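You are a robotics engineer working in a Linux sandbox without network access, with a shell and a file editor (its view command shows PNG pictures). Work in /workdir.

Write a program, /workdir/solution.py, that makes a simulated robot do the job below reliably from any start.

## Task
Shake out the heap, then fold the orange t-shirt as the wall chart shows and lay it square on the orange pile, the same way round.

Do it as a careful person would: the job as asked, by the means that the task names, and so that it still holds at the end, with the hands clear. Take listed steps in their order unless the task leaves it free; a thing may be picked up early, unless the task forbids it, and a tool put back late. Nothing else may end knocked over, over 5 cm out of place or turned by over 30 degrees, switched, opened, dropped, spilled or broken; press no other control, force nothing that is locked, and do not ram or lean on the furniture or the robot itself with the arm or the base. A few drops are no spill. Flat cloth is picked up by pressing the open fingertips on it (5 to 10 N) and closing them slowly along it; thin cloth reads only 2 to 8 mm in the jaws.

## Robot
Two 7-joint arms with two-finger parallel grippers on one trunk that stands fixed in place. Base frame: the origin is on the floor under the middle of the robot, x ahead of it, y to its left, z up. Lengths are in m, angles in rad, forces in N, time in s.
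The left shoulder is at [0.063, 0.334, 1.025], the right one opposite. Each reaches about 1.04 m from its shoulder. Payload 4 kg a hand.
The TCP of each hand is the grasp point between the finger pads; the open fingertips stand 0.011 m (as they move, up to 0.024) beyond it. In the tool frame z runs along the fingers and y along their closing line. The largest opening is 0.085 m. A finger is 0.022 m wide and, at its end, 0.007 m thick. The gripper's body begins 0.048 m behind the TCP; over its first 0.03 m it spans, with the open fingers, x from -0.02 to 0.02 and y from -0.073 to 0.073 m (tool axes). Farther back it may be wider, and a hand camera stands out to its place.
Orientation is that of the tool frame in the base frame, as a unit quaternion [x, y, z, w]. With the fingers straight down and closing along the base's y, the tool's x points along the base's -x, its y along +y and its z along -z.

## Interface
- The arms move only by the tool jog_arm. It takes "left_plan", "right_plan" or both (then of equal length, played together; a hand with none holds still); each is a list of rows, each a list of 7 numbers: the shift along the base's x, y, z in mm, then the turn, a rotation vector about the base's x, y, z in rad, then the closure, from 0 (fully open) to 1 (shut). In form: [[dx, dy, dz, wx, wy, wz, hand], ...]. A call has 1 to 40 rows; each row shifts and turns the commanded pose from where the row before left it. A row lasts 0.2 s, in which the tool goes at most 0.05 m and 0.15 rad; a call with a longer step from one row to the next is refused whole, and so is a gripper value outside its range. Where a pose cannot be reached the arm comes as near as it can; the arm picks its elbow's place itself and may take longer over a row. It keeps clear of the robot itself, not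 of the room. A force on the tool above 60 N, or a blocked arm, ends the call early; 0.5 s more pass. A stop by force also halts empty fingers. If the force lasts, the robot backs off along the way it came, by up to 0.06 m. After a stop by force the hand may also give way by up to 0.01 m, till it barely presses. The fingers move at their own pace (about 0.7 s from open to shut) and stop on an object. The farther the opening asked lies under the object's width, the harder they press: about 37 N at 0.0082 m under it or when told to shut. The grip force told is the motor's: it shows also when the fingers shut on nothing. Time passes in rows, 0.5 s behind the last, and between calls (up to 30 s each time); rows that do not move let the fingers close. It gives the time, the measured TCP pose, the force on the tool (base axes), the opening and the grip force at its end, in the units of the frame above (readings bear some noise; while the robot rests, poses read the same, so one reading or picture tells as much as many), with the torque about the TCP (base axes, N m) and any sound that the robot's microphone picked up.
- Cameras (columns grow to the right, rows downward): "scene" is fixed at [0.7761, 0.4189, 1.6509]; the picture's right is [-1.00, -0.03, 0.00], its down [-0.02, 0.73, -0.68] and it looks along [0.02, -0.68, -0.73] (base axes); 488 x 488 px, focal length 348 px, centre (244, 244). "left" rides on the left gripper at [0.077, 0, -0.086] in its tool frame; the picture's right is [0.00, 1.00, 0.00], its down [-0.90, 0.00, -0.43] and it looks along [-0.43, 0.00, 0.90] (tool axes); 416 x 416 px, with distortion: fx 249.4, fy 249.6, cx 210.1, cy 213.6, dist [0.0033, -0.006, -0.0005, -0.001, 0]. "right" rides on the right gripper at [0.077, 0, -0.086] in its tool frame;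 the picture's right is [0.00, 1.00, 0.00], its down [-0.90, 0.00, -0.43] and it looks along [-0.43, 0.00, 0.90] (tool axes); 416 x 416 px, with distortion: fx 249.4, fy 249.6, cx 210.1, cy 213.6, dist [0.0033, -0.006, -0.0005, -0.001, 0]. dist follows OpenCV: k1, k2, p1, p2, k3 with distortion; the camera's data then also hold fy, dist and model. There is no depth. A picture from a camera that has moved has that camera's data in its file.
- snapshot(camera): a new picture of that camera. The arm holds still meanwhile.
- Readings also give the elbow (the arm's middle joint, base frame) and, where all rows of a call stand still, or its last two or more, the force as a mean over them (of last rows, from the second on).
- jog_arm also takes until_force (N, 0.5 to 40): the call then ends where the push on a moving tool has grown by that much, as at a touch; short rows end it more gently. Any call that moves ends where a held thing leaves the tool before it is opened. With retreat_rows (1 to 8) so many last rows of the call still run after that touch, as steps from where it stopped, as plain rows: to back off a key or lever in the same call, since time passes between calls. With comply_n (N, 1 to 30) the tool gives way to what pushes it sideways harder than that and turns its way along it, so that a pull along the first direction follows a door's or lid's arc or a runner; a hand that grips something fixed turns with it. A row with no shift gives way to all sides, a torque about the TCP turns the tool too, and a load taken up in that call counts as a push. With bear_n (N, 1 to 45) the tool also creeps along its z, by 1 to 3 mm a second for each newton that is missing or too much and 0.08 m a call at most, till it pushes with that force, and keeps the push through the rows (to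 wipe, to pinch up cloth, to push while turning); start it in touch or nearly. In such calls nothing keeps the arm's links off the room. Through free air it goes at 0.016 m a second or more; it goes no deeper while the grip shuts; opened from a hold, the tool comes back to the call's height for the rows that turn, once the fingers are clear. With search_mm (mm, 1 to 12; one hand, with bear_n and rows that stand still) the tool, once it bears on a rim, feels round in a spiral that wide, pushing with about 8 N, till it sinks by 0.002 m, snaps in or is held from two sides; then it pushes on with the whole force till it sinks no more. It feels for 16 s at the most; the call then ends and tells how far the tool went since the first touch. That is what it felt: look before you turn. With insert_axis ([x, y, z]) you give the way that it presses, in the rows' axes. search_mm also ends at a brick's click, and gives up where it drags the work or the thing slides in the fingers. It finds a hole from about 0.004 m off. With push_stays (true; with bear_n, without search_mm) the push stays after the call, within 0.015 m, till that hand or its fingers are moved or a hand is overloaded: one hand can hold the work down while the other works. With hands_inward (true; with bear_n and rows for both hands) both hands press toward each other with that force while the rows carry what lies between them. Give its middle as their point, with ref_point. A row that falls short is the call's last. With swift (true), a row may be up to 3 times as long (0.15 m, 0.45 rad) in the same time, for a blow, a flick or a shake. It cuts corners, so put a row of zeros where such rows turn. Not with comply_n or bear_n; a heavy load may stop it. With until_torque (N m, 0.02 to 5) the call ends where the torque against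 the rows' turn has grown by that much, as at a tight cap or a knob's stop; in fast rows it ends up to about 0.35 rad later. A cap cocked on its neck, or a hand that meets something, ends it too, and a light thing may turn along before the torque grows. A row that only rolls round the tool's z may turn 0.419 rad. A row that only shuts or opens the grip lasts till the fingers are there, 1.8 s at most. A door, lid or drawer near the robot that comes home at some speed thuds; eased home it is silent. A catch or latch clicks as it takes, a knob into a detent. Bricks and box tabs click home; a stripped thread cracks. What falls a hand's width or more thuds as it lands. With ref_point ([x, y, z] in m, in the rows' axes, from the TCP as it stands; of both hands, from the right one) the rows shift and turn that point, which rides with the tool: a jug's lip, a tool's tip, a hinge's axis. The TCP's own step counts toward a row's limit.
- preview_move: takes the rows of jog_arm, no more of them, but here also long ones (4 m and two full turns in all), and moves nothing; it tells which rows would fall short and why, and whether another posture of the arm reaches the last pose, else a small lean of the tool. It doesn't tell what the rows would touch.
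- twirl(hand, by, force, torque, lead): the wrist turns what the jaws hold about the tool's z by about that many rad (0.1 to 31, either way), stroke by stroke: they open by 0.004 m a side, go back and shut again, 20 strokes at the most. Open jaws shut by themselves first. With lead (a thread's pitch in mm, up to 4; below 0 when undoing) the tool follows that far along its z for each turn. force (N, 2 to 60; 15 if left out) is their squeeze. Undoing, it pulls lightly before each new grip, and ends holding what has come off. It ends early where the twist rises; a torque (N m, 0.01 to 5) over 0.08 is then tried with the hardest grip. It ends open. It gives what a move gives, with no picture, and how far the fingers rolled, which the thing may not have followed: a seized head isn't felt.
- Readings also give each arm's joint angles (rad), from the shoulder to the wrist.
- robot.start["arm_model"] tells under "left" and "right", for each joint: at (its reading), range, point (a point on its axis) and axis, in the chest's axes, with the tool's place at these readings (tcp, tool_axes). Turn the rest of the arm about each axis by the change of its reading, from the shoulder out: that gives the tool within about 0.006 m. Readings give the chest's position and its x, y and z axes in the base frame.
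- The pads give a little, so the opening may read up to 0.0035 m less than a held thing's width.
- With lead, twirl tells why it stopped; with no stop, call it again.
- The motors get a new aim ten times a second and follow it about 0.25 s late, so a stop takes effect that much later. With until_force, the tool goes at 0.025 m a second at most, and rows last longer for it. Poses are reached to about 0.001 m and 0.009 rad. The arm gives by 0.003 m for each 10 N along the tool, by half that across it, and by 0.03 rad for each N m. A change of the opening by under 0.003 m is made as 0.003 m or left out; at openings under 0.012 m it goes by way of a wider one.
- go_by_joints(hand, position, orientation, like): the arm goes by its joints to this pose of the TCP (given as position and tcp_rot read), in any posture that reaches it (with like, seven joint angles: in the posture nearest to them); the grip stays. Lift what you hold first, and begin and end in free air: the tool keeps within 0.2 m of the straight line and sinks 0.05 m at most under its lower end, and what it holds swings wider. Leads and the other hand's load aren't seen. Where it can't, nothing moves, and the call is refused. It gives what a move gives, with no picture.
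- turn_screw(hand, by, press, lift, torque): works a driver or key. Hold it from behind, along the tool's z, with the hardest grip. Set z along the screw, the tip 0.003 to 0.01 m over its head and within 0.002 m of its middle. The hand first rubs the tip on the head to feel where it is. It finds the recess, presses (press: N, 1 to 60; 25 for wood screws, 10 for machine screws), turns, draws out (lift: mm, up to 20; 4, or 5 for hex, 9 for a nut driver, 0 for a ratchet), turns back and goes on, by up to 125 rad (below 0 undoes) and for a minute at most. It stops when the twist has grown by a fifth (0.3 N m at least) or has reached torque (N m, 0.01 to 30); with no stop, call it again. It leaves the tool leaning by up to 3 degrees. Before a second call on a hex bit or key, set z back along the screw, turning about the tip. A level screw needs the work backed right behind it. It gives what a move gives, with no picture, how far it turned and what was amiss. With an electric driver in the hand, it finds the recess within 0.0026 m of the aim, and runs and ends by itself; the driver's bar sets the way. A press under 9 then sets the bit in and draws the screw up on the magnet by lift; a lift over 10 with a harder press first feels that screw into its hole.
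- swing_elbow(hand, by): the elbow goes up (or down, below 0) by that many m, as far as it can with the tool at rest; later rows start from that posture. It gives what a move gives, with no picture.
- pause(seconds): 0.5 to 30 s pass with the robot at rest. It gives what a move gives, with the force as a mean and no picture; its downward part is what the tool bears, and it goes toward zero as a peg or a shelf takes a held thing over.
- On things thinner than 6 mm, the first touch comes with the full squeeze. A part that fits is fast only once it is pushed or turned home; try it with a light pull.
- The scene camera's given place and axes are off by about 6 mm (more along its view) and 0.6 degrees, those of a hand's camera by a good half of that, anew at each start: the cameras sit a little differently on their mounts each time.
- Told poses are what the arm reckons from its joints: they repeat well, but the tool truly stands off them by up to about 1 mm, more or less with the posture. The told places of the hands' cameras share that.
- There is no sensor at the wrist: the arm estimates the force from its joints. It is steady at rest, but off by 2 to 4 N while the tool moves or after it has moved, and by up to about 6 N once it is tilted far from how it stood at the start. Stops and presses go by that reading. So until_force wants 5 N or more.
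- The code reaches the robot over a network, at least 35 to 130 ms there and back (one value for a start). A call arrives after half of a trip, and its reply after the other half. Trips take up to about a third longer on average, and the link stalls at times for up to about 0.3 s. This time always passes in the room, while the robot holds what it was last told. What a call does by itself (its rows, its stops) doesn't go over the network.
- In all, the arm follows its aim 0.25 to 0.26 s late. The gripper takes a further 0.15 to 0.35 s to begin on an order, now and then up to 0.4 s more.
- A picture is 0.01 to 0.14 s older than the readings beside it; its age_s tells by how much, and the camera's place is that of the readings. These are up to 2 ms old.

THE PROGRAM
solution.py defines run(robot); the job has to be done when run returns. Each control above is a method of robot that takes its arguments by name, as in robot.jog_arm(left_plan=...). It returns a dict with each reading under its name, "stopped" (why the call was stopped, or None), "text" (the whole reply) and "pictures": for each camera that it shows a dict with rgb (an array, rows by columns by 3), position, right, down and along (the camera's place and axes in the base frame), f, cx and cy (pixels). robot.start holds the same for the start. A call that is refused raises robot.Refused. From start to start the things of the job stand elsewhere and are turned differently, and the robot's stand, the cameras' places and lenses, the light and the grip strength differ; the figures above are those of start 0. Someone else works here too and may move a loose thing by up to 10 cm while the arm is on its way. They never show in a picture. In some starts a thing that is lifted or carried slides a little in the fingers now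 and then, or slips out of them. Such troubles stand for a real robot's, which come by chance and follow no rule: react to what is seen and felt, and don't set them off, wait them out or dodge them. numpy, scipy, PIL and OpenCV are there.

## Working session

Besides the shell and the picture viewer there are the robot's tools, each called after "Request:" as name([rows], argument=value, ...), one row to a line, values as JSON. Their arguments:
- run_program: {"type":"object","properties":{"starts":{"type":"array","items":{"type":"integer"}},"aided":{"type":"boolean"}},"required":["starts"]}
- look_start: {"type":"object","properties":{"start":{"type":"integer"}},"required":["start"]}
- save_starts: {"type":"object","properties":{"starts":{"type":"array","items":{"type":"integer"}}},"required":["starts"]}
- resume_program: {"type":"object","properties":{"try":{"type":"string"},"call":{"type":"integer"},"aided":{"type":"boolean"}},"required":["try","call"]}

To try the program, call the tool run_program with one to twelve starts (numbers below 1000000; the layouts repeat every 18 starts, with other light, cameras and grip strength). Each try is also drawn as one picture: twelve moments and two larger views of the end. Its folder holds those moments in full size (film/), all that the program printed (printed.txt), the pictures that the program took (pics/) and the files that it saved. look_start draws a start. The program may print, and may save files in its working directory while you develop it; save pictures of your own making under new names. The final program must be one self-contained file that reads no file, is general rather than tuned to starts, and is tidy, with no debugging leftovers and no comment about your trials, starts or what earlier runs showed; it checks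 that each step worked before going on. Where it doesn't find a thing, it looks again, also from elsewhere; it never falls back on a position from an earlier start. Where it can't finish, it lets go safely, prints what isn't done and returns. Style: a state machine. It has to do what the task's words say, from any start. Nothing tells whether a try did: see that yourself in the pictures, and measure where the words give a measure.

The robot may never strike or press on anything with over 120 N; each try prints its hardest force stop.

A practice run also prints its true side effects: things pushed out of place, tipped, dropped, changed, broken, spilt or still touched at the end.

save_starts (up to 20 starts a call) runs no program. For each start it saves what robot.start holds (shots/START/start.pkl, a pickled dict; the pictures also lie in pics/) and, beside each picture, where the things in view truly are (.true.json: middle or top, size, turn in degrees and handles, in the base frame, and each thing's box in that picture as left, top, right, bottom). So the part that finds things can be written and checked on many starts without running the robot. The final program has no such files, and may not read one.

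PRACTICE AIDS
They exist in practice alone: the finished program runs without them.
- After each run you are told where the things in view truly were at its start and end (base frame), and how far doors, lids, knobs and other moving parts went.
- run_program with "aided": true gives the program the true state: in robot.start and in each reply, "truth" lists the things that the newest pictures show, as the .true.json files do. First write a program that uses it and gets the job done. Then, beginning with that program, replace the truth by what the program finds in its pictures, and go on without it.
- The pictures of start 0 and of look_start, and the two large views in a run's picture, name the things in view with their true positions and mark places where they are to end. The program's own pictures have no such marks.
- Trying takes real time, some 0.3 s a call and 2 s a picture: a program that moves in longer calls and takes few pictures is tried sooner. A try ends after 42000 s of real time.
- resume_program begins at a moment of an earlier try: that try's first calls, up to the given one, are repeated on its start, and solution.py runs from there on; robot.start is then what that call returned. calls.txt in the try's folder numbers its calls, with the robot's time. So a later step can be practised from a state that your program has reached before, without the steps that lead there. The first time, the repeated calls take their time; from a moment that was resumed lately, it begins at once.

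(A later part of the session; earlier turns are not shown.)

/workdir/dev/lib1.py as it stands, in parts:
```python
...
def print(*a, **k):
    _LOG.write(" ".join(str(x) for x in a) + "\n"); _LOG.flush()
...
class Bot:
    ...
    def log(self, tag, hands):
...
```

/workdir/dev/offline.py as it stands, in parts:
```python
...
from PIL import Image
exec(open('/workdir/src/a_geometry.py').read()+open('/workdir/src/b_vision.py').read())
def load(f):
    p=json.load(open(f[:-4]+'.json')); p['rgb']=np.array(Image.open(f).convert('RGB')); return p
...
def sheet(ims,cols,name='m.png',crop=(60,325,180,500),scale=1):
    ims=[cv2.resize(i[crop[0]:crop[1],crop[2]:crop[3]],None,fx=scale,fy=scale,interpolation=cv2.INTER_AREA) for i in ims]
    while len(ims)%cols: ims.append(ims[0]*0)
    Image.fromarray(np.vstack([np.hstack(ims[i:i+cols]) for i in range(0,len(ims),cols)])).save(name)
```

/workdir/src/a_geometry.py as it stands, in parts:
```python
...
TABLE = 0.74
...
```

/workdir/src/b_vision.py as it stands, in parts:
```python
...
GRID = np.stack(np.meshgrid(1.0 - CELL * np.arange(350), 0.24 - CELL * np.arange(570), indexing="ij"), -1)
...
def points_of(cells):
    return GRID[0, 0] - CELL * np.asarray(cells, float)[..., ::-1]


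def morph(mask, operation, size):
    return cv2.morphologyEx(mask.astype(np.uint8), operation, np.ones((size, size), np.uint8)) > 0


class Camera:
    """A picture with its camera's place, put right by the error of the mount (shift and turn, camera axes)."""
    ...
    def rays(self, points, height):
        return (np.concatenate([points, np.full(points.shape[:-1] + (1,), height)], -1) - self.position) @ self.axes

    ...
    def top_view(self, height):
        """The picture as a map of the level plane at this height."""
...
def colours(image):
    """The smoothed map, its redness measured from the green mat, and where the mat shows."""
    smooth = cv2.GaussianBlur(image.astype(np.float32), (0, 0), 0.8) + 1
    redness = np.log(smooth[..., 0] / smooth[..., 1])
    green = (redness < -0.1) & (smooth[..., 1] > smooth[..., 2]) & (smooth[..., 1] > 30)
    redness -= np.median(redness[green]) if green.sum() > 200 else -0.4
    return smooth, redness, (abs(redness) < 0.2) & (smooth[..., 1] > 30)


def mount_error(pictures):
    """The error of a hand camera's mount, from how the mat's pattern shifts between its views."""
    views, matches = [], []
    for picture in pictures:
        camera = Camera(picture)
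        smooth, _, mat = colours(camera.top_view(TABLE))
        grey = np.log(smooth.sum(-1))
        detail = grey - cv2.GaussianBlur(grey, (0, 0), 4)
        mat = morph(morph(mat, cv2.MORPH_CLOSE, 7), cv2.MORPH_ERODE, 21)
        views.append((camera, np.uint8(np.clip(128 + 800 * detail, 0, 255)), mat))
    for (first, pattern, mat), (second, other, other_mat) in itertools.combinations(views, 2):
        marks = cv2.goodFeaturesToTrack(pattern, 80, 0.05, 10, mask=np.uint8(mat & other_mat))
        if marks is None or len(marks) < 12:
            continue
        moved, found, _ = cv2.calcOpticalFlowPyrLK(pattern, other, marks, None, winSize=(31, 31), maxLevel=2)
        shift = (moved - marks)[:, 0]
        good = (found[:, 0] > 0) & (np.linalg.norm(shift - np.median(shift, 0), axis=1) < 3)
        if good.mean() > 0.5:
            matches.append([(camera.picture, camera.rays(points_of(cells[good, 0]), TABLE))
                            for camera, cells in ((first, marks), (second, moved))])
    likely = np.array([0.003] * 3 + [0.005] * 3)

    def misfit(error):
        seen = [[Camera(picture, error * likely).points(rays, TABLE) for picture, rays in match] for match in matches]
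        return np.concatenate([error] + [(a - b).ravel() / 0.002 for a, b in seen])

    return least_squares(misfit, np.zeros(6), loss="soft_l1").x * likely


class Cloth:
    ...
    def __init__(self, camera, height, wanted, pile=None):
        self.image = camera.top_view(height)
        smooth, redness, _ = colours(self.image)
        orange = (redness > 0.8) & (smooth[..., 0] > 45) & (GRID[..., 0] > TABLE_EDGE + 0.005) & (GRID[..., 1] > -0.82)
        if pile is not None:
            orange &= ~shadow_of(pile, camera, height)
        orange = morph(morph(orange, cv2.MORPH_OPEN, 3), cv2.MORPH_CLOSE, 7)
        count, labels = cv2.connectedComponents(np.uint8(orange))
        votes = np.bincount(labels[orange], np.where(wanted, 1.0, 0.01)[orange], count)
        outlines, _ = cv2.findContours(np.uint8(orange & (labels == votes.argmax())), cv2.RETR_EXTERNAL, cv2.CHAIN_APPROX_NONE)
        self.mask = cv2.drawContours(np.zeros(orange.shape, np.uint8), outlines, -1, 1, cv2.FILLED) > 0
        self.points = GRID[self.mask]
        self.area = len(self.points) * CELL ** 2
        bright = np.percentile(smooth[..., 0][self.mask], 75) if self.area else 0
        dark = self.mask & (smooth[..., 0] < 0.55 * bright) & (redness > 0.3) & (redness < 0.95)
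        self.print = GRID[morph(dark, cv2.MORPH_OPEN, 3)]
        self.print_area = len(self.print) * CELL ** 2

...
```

View /workdir/m.png

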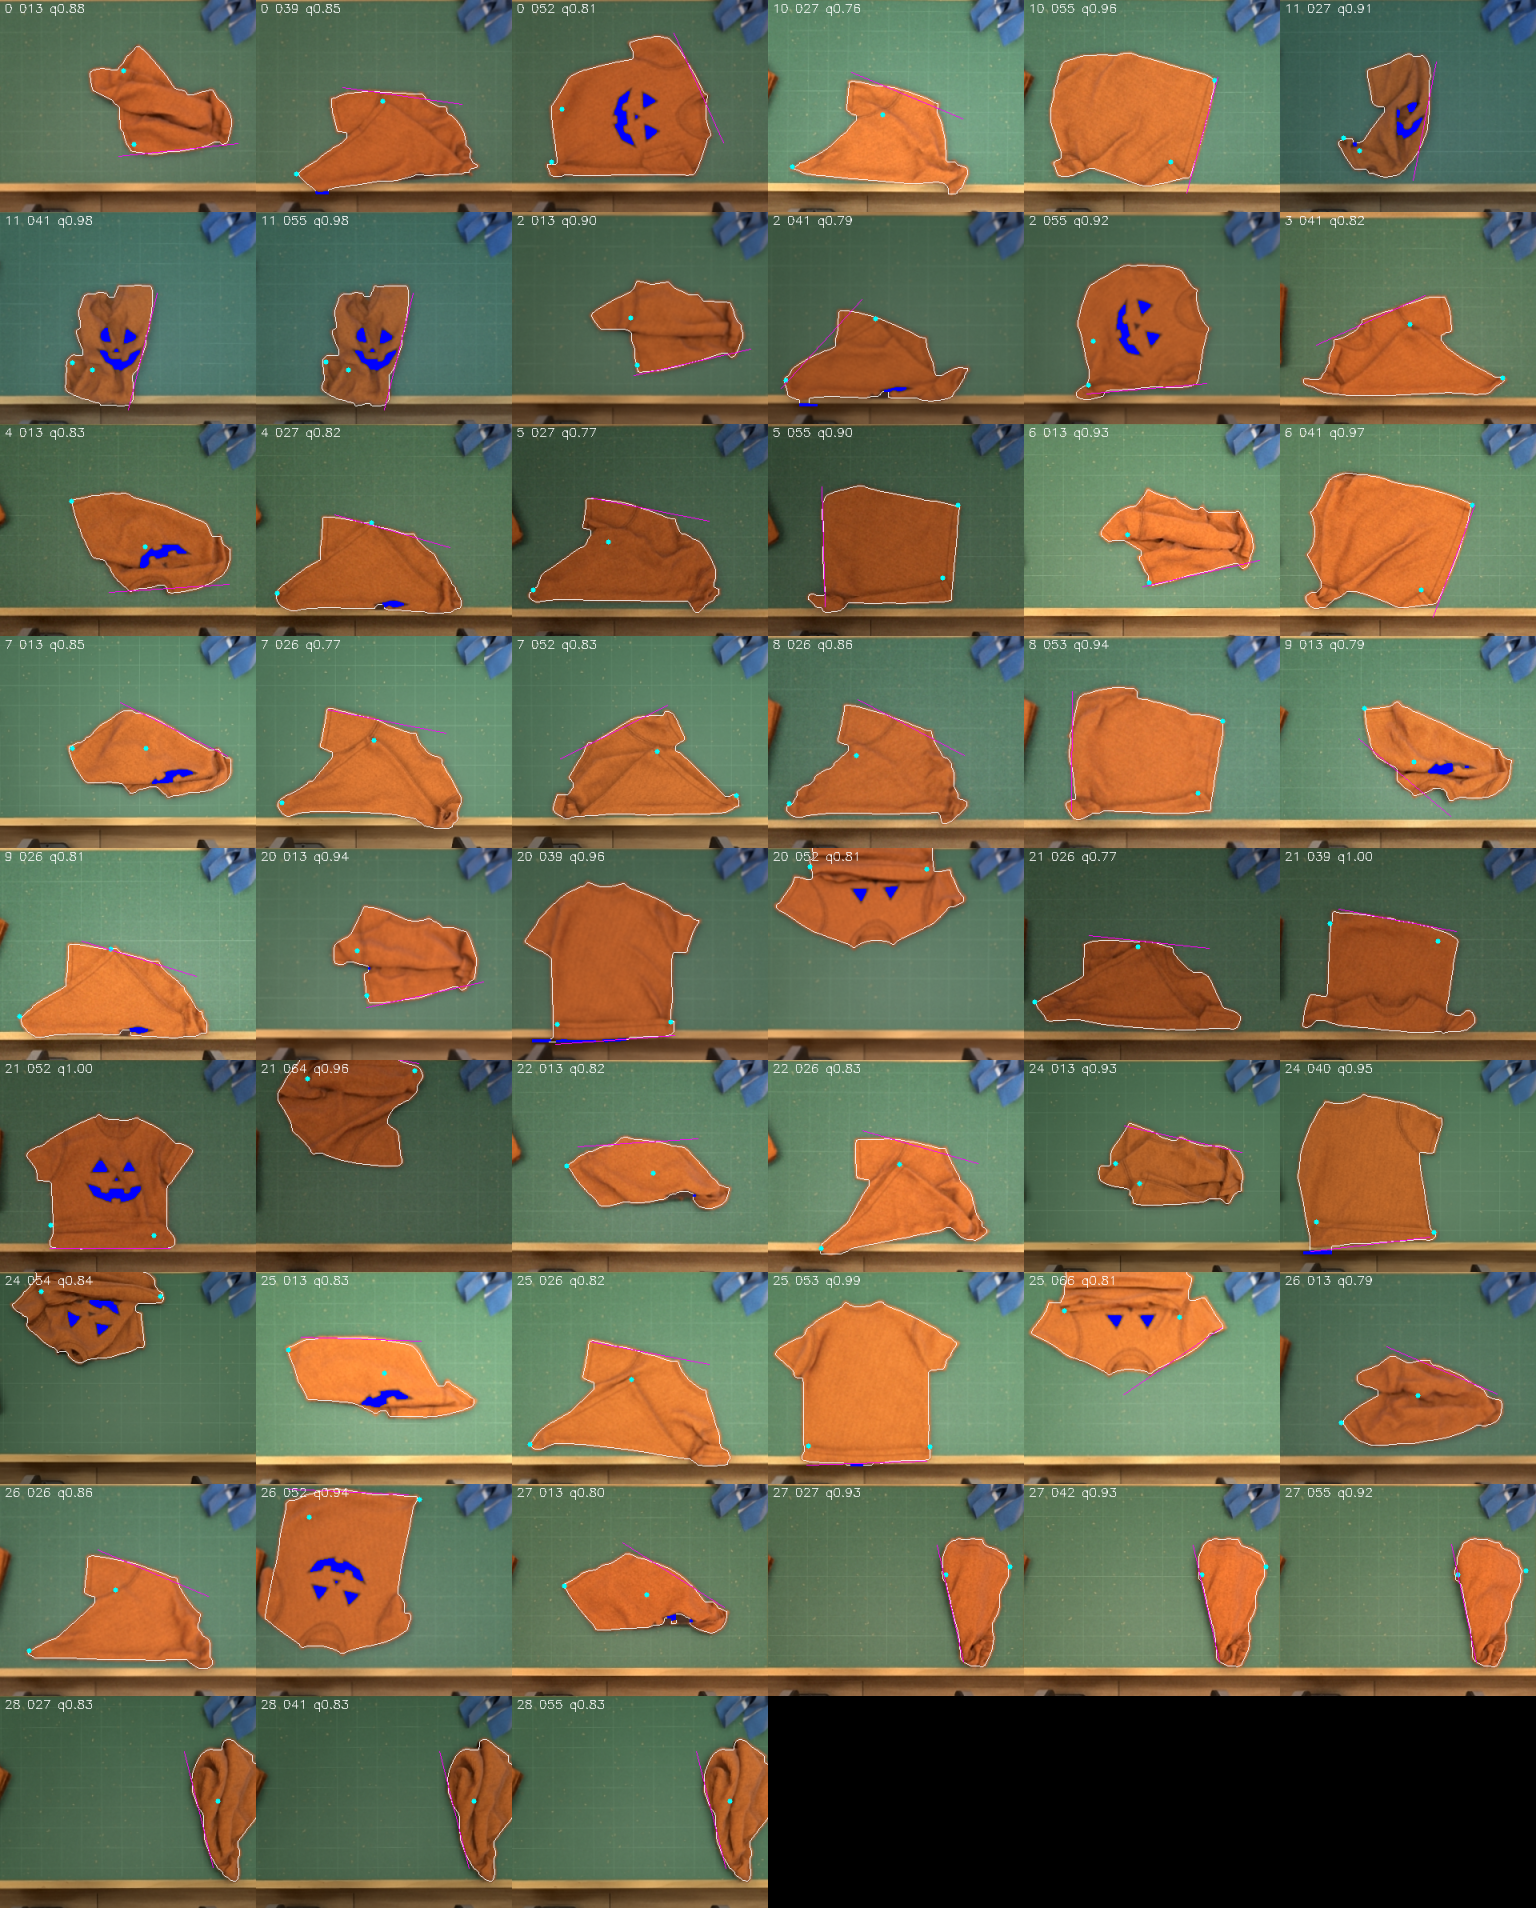

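```bash
cd /workdir && cat > dev/t2.py <<'EOF'
exec(open('/workdir/dev/offline.py').read())
ims=[]
for d in ['runs/004_start0','runs/004_start3','runs/006_start21']:
    fs=sorted(glob.glob(d+'/pics/*_right.png'))
    for f in fs[:2]:
        camera=Camera(load(f)); smooth,_,mat=colours(camera.top_view(TABLE))
        grey=np.log(smooth.sum(-1)); detail=grey-cv2.GaussianBlur(grey,(0,0),4)
        mat=morph(morph(mat,cv2.MORPH_CLOSE,7),cv2.MORPH_ERODE,21)
        p=np.uint8(np.clip(128+800*detail,0,255)); im=np.dstack([p,p,np.where(mat,p,255)])
        ims.append(im)
sheet(ims,4,crop=(40,325,130,540))
EOF
python3 dev/t2.py
```

```text
(no output)
```

View /workdir/m.png

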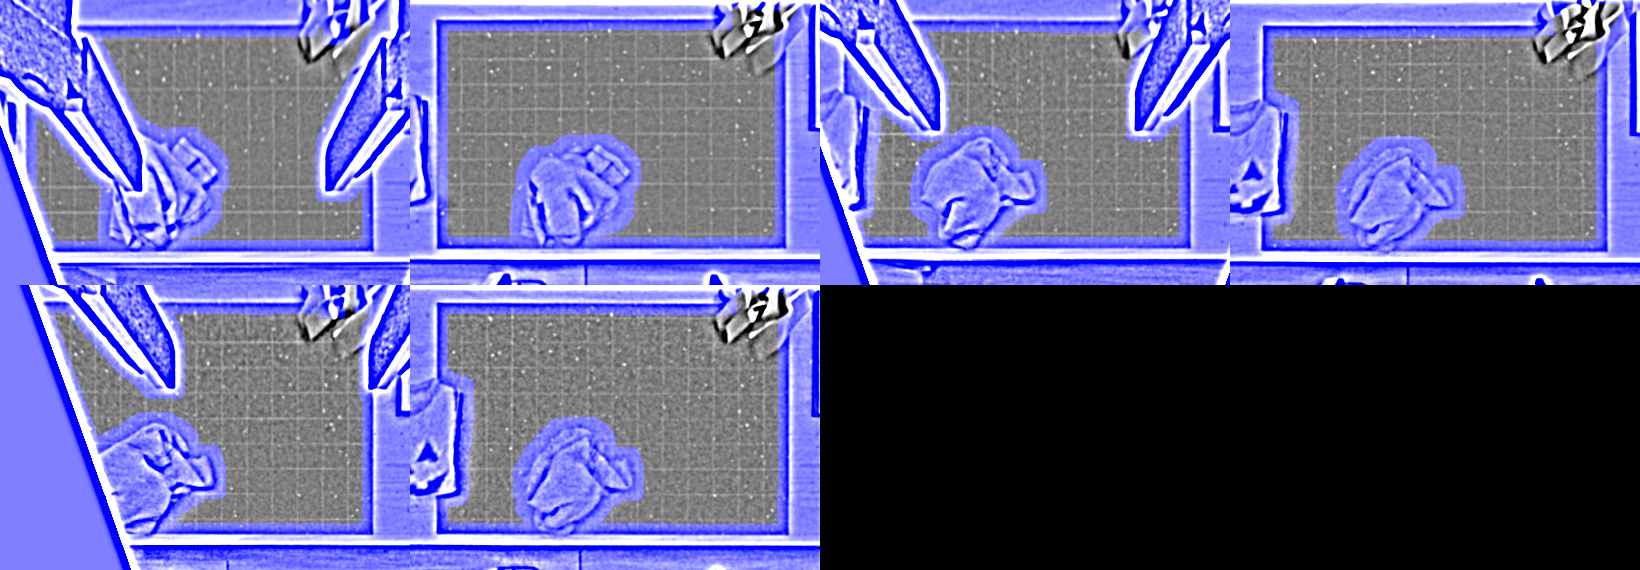

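```bash
cd /workdir && python3 - <<'EOF'
s=open('src/b_vision.py').read()
a=s.index('def mount_error'); b=s.index('    likely = np.array')
s=s[:a]+'''def mat_pattern(camera):
    """The fine pattern on the mat, blank wherever something else shows."""
    smooth, _, mat = colours(camera.top_view(TABLE))
    grey = np.log(smooth.sum(-1))
    mat = morph(morph(mat, cv2.MORPH_CLOSE, 7), cv2.MORPH_ERODE, 15)
    return np.float32(np.clip(grey - cv2.GaussianBlur(grey, (0, 0), 3), -0.1, 0.1) * mat), mat


def matching_cells(first, second, half=20, search=10):
    """Pairs of cells at which two maps show the same patch of the mat."""
    (pattern, mat), (other, other_mat) = first, second
    pairs, margin = [], half + search
    for row, column in itertools.product(*(range(margin, size - margin, half) for size in mat.shape)):
        patch = np.s_[row - half:row + half + 1, column - half:column + half + 1]
        if (mat[patch] & other_mat[patch]).mean() < 0.85:
            continue
        around = other[row - margin:row + margin + 1, column - margin:column + margin + 1]
        score = cv2.matchTemplate(around, pattern[patch], cv2.TM_CCOEFF_NORMED)
        score = cv2.resize(score, None, fx=5, fy=5, interpolation=cv2.INTER_CUBIC)
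        _, best, _, place = cv2.minMaxLoc(score)
        if best > 0.4:
            pairs.append([(column, row), np.add((column, row), (np.array(place) - 2) / 5 - search)])
    return np.array(pairs)


def mount_error(pictures):
    """The error of a hand camera's mount, from how the mat's pattern shifts between its views."""
    views, matches = [(Camera(picture), mat_pattern(Camera(picture))) for picture in pictures], []
    for (first, pattern), (second, other) in itertools.combinations(views, 2):
        cells = matching_cells(pattern, other)
        if len(cells) >= 8:
            matches.append([(camera.picture, camera.rays(points_of(cells[:, k]), TABLE))
                            for k, camera in enumerate((first, second))])
'''+s[b:]
s=s.replace("(abs(redness) < 0.2) & (smooth[..., 1] > 30)","green & (abs(redness) < 0.2)")
s=s.replace("(smooth[..., 1] > smooth[..., 2]) &","(smooth[..., 1] > 0.85 * smooth[..., 2]) &")
s=s.replace("TABLE_EDGE + 0.005","TABLE_EDGE + 0.012")
s=s.replace("self.print = GRID[morph(dark, cv2.MORPH_OPEN, 3)]","self.print = GRID[morph(dark & morph(self.mask, cv2.MORPH_ERODE, 7), cv2.MORPH_OPEN, 3)]")
open('src/b_vision.py','w').write(s)
EOF
cat > dev/t2.py <<'EOF'
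exec(open('/workdir/dev/offline.py').read())
for d in sorted(glob.glob('runs/00[46]_start*')):
    s=int(d.split('start')[1])
    fs=sorted(glob.glob(d+'/pics/*_right.png'))
    P=[load(f) for f in fs[:2]]
    err=mount_error(P)
    o=[]
    for e in (np.zeros(6),err):
        c=matching_cells(*[mat_pattern(Camera(p,e)) for p in P])
        dd=(c[:,1]-c[:,0])*2 if len(c) else np.zeros((1,2))
        cam=Camera(P[1],e); im=cam.top_view(TABLE); sm,r,mat=colours(im)
        # mat edges
        k=(abs(GRID[:,0,0]-0.7)<0.04); prof=np.median(r[k],0); ys=GRID[0,:,1]; yr=ys[(prof<0.3)&(ys<-.6)&(ys>-.8)].min()
        k=(abs(GRID[0,:,1]+0.68)<0.04); prof=np.median(r[:,k],1); xs=GRID[:,0,0]; xn=xs[(prof<0.3)&(xs>.395)&(xs<.5)].min()
        o.append('n%d shift %s sd %s edge %.3f %.3f'%(len(c),np.round(np.median(dd,0),1),np.round(dd.std(0),1),xn,yr))
    print(s,np.round(err*1000,1),*o)
EOF
python3 dev/t2.py
```

```text
0 [-1.6  0.6  0.1 -4.4 -0.9  0.5] n58 shift [ 4.2 -8.8] sd [0.8 1.5] edge 0.426 -0.768 n63 shift [0. 0.] sd [0.4 2.5] edge 0.422 -0.766
1 [ 0.6 -1.3  2.1  8.6  3.8  0.1] n52 shift [-4.8 12.4] sd [1.4 2. ] edge 0.418 -0.766 n53 shift [0. 0.] sd [0.3 1.3] edge 0.424 -0.770
10 [-0.5 -2.   0.5 -3.3  1.5  0.4] n51 shift [-0.8  0. ] sd [0.4 0.9] edge 0.422 -0.770 n51 shift [0. 0.] sd [0.4 0.4] edge 0.422 -0.770
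11 [-1.8 -0.2  0.8 -2.9  0.5  0.1] n47 shift [ 3.6 -3.2] sd [0.4 2.8] edge 0.426 -0.772 n48 shift [0.2 0. ] sd [0.5 2.6] edge 0.424 -0.770
2 [ 2.  -0.  -0.3  5.2 -3.  -2.5] n66 shift [-0.4  7.2] sd [1.1 1.4] edge 0.420 -0.764 n69 shift [0. 0.] sd [0.5 0.6] edge 0.424 -0.764
3 [-4.4 -2.1 -0.1  2.3 -4.1  0.1] n55 shift [13.2  7.6] sd [0.6 0.9] edge 0.418 -0.772 n59 shift [0.  0.4] sd [0.4 0.7] edge 0.422 -0.764
4 [1.  1.2 0.2 1.1 4.1 0.6] n31 shift [-6.8 -1.2] sd [0.5 0.8] edge 0.426 -0.762 n27 shift [ 0.  -0.4] sd [0.4 0.6] edge 0.424 -0.768
5 [-1.3 -0.9 -0.3  2.2 -5.  -0.5] n54 shift [8.4 4.8] sd [0.5 0.8] edge 0.420 -0.776 n57 shift [0. 0.] sd [0.4 0.4] edge 0.422 -0.770
6 [-1.9 -0.8  0.8  2.7 -4.1 -1. ] n51 shift [8.8 4.8] sd [0.8 0.9] edge 0.418 -0.776 n53 shift [0. 0.] sd [0.4 0.5] edge 0.422 -0.770
7 [ 0.5  2.3  1.  -5.1  2.8  1.3] n49 shift [ -3.6 -10.8] sd [0.7 1.4] edge 0.430 -0.768 n50 shift [0. 0.] sd [0.3 0.5] edge 0.424 -0.768
8 [-1.6 -0.1 -0.2 -0.4 -5.3 -0.9] n42 shift [ 9.2 -0.8] sd [0.7 0.7] edge 0.424 -0.774 n40 shift [0. 0.] sd [0.4 0.6] edge 0.424 -0.768
9 [-2.4  1.1  0.4  1.8  1.   1.2] n52 shift [ 3.6 -0.4] sd [0.4 0.5] edge 0.424 -0.768 n54 shift [0. 0.] sd [0.4 0.4] edge 0.424 -0.766
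18 [2.  2.3 0.8 5.9 1.5 0.6] n56 shift [-5.6  1.6] sd [0.6 1.1] edge 0.422 -0.764 n57 shift [0. 0.] sd [0.3 0.4] edge 0.424 -0.768Traceback (most recent call last):
  File "/workdir/dev/t2.py", line 9, in <module>
    c=matching_cells(*[mat_pattern(Camera(p,e)) for p in P])
TypeError: matching_cells() missing 1 required positional argument: 'second'
```

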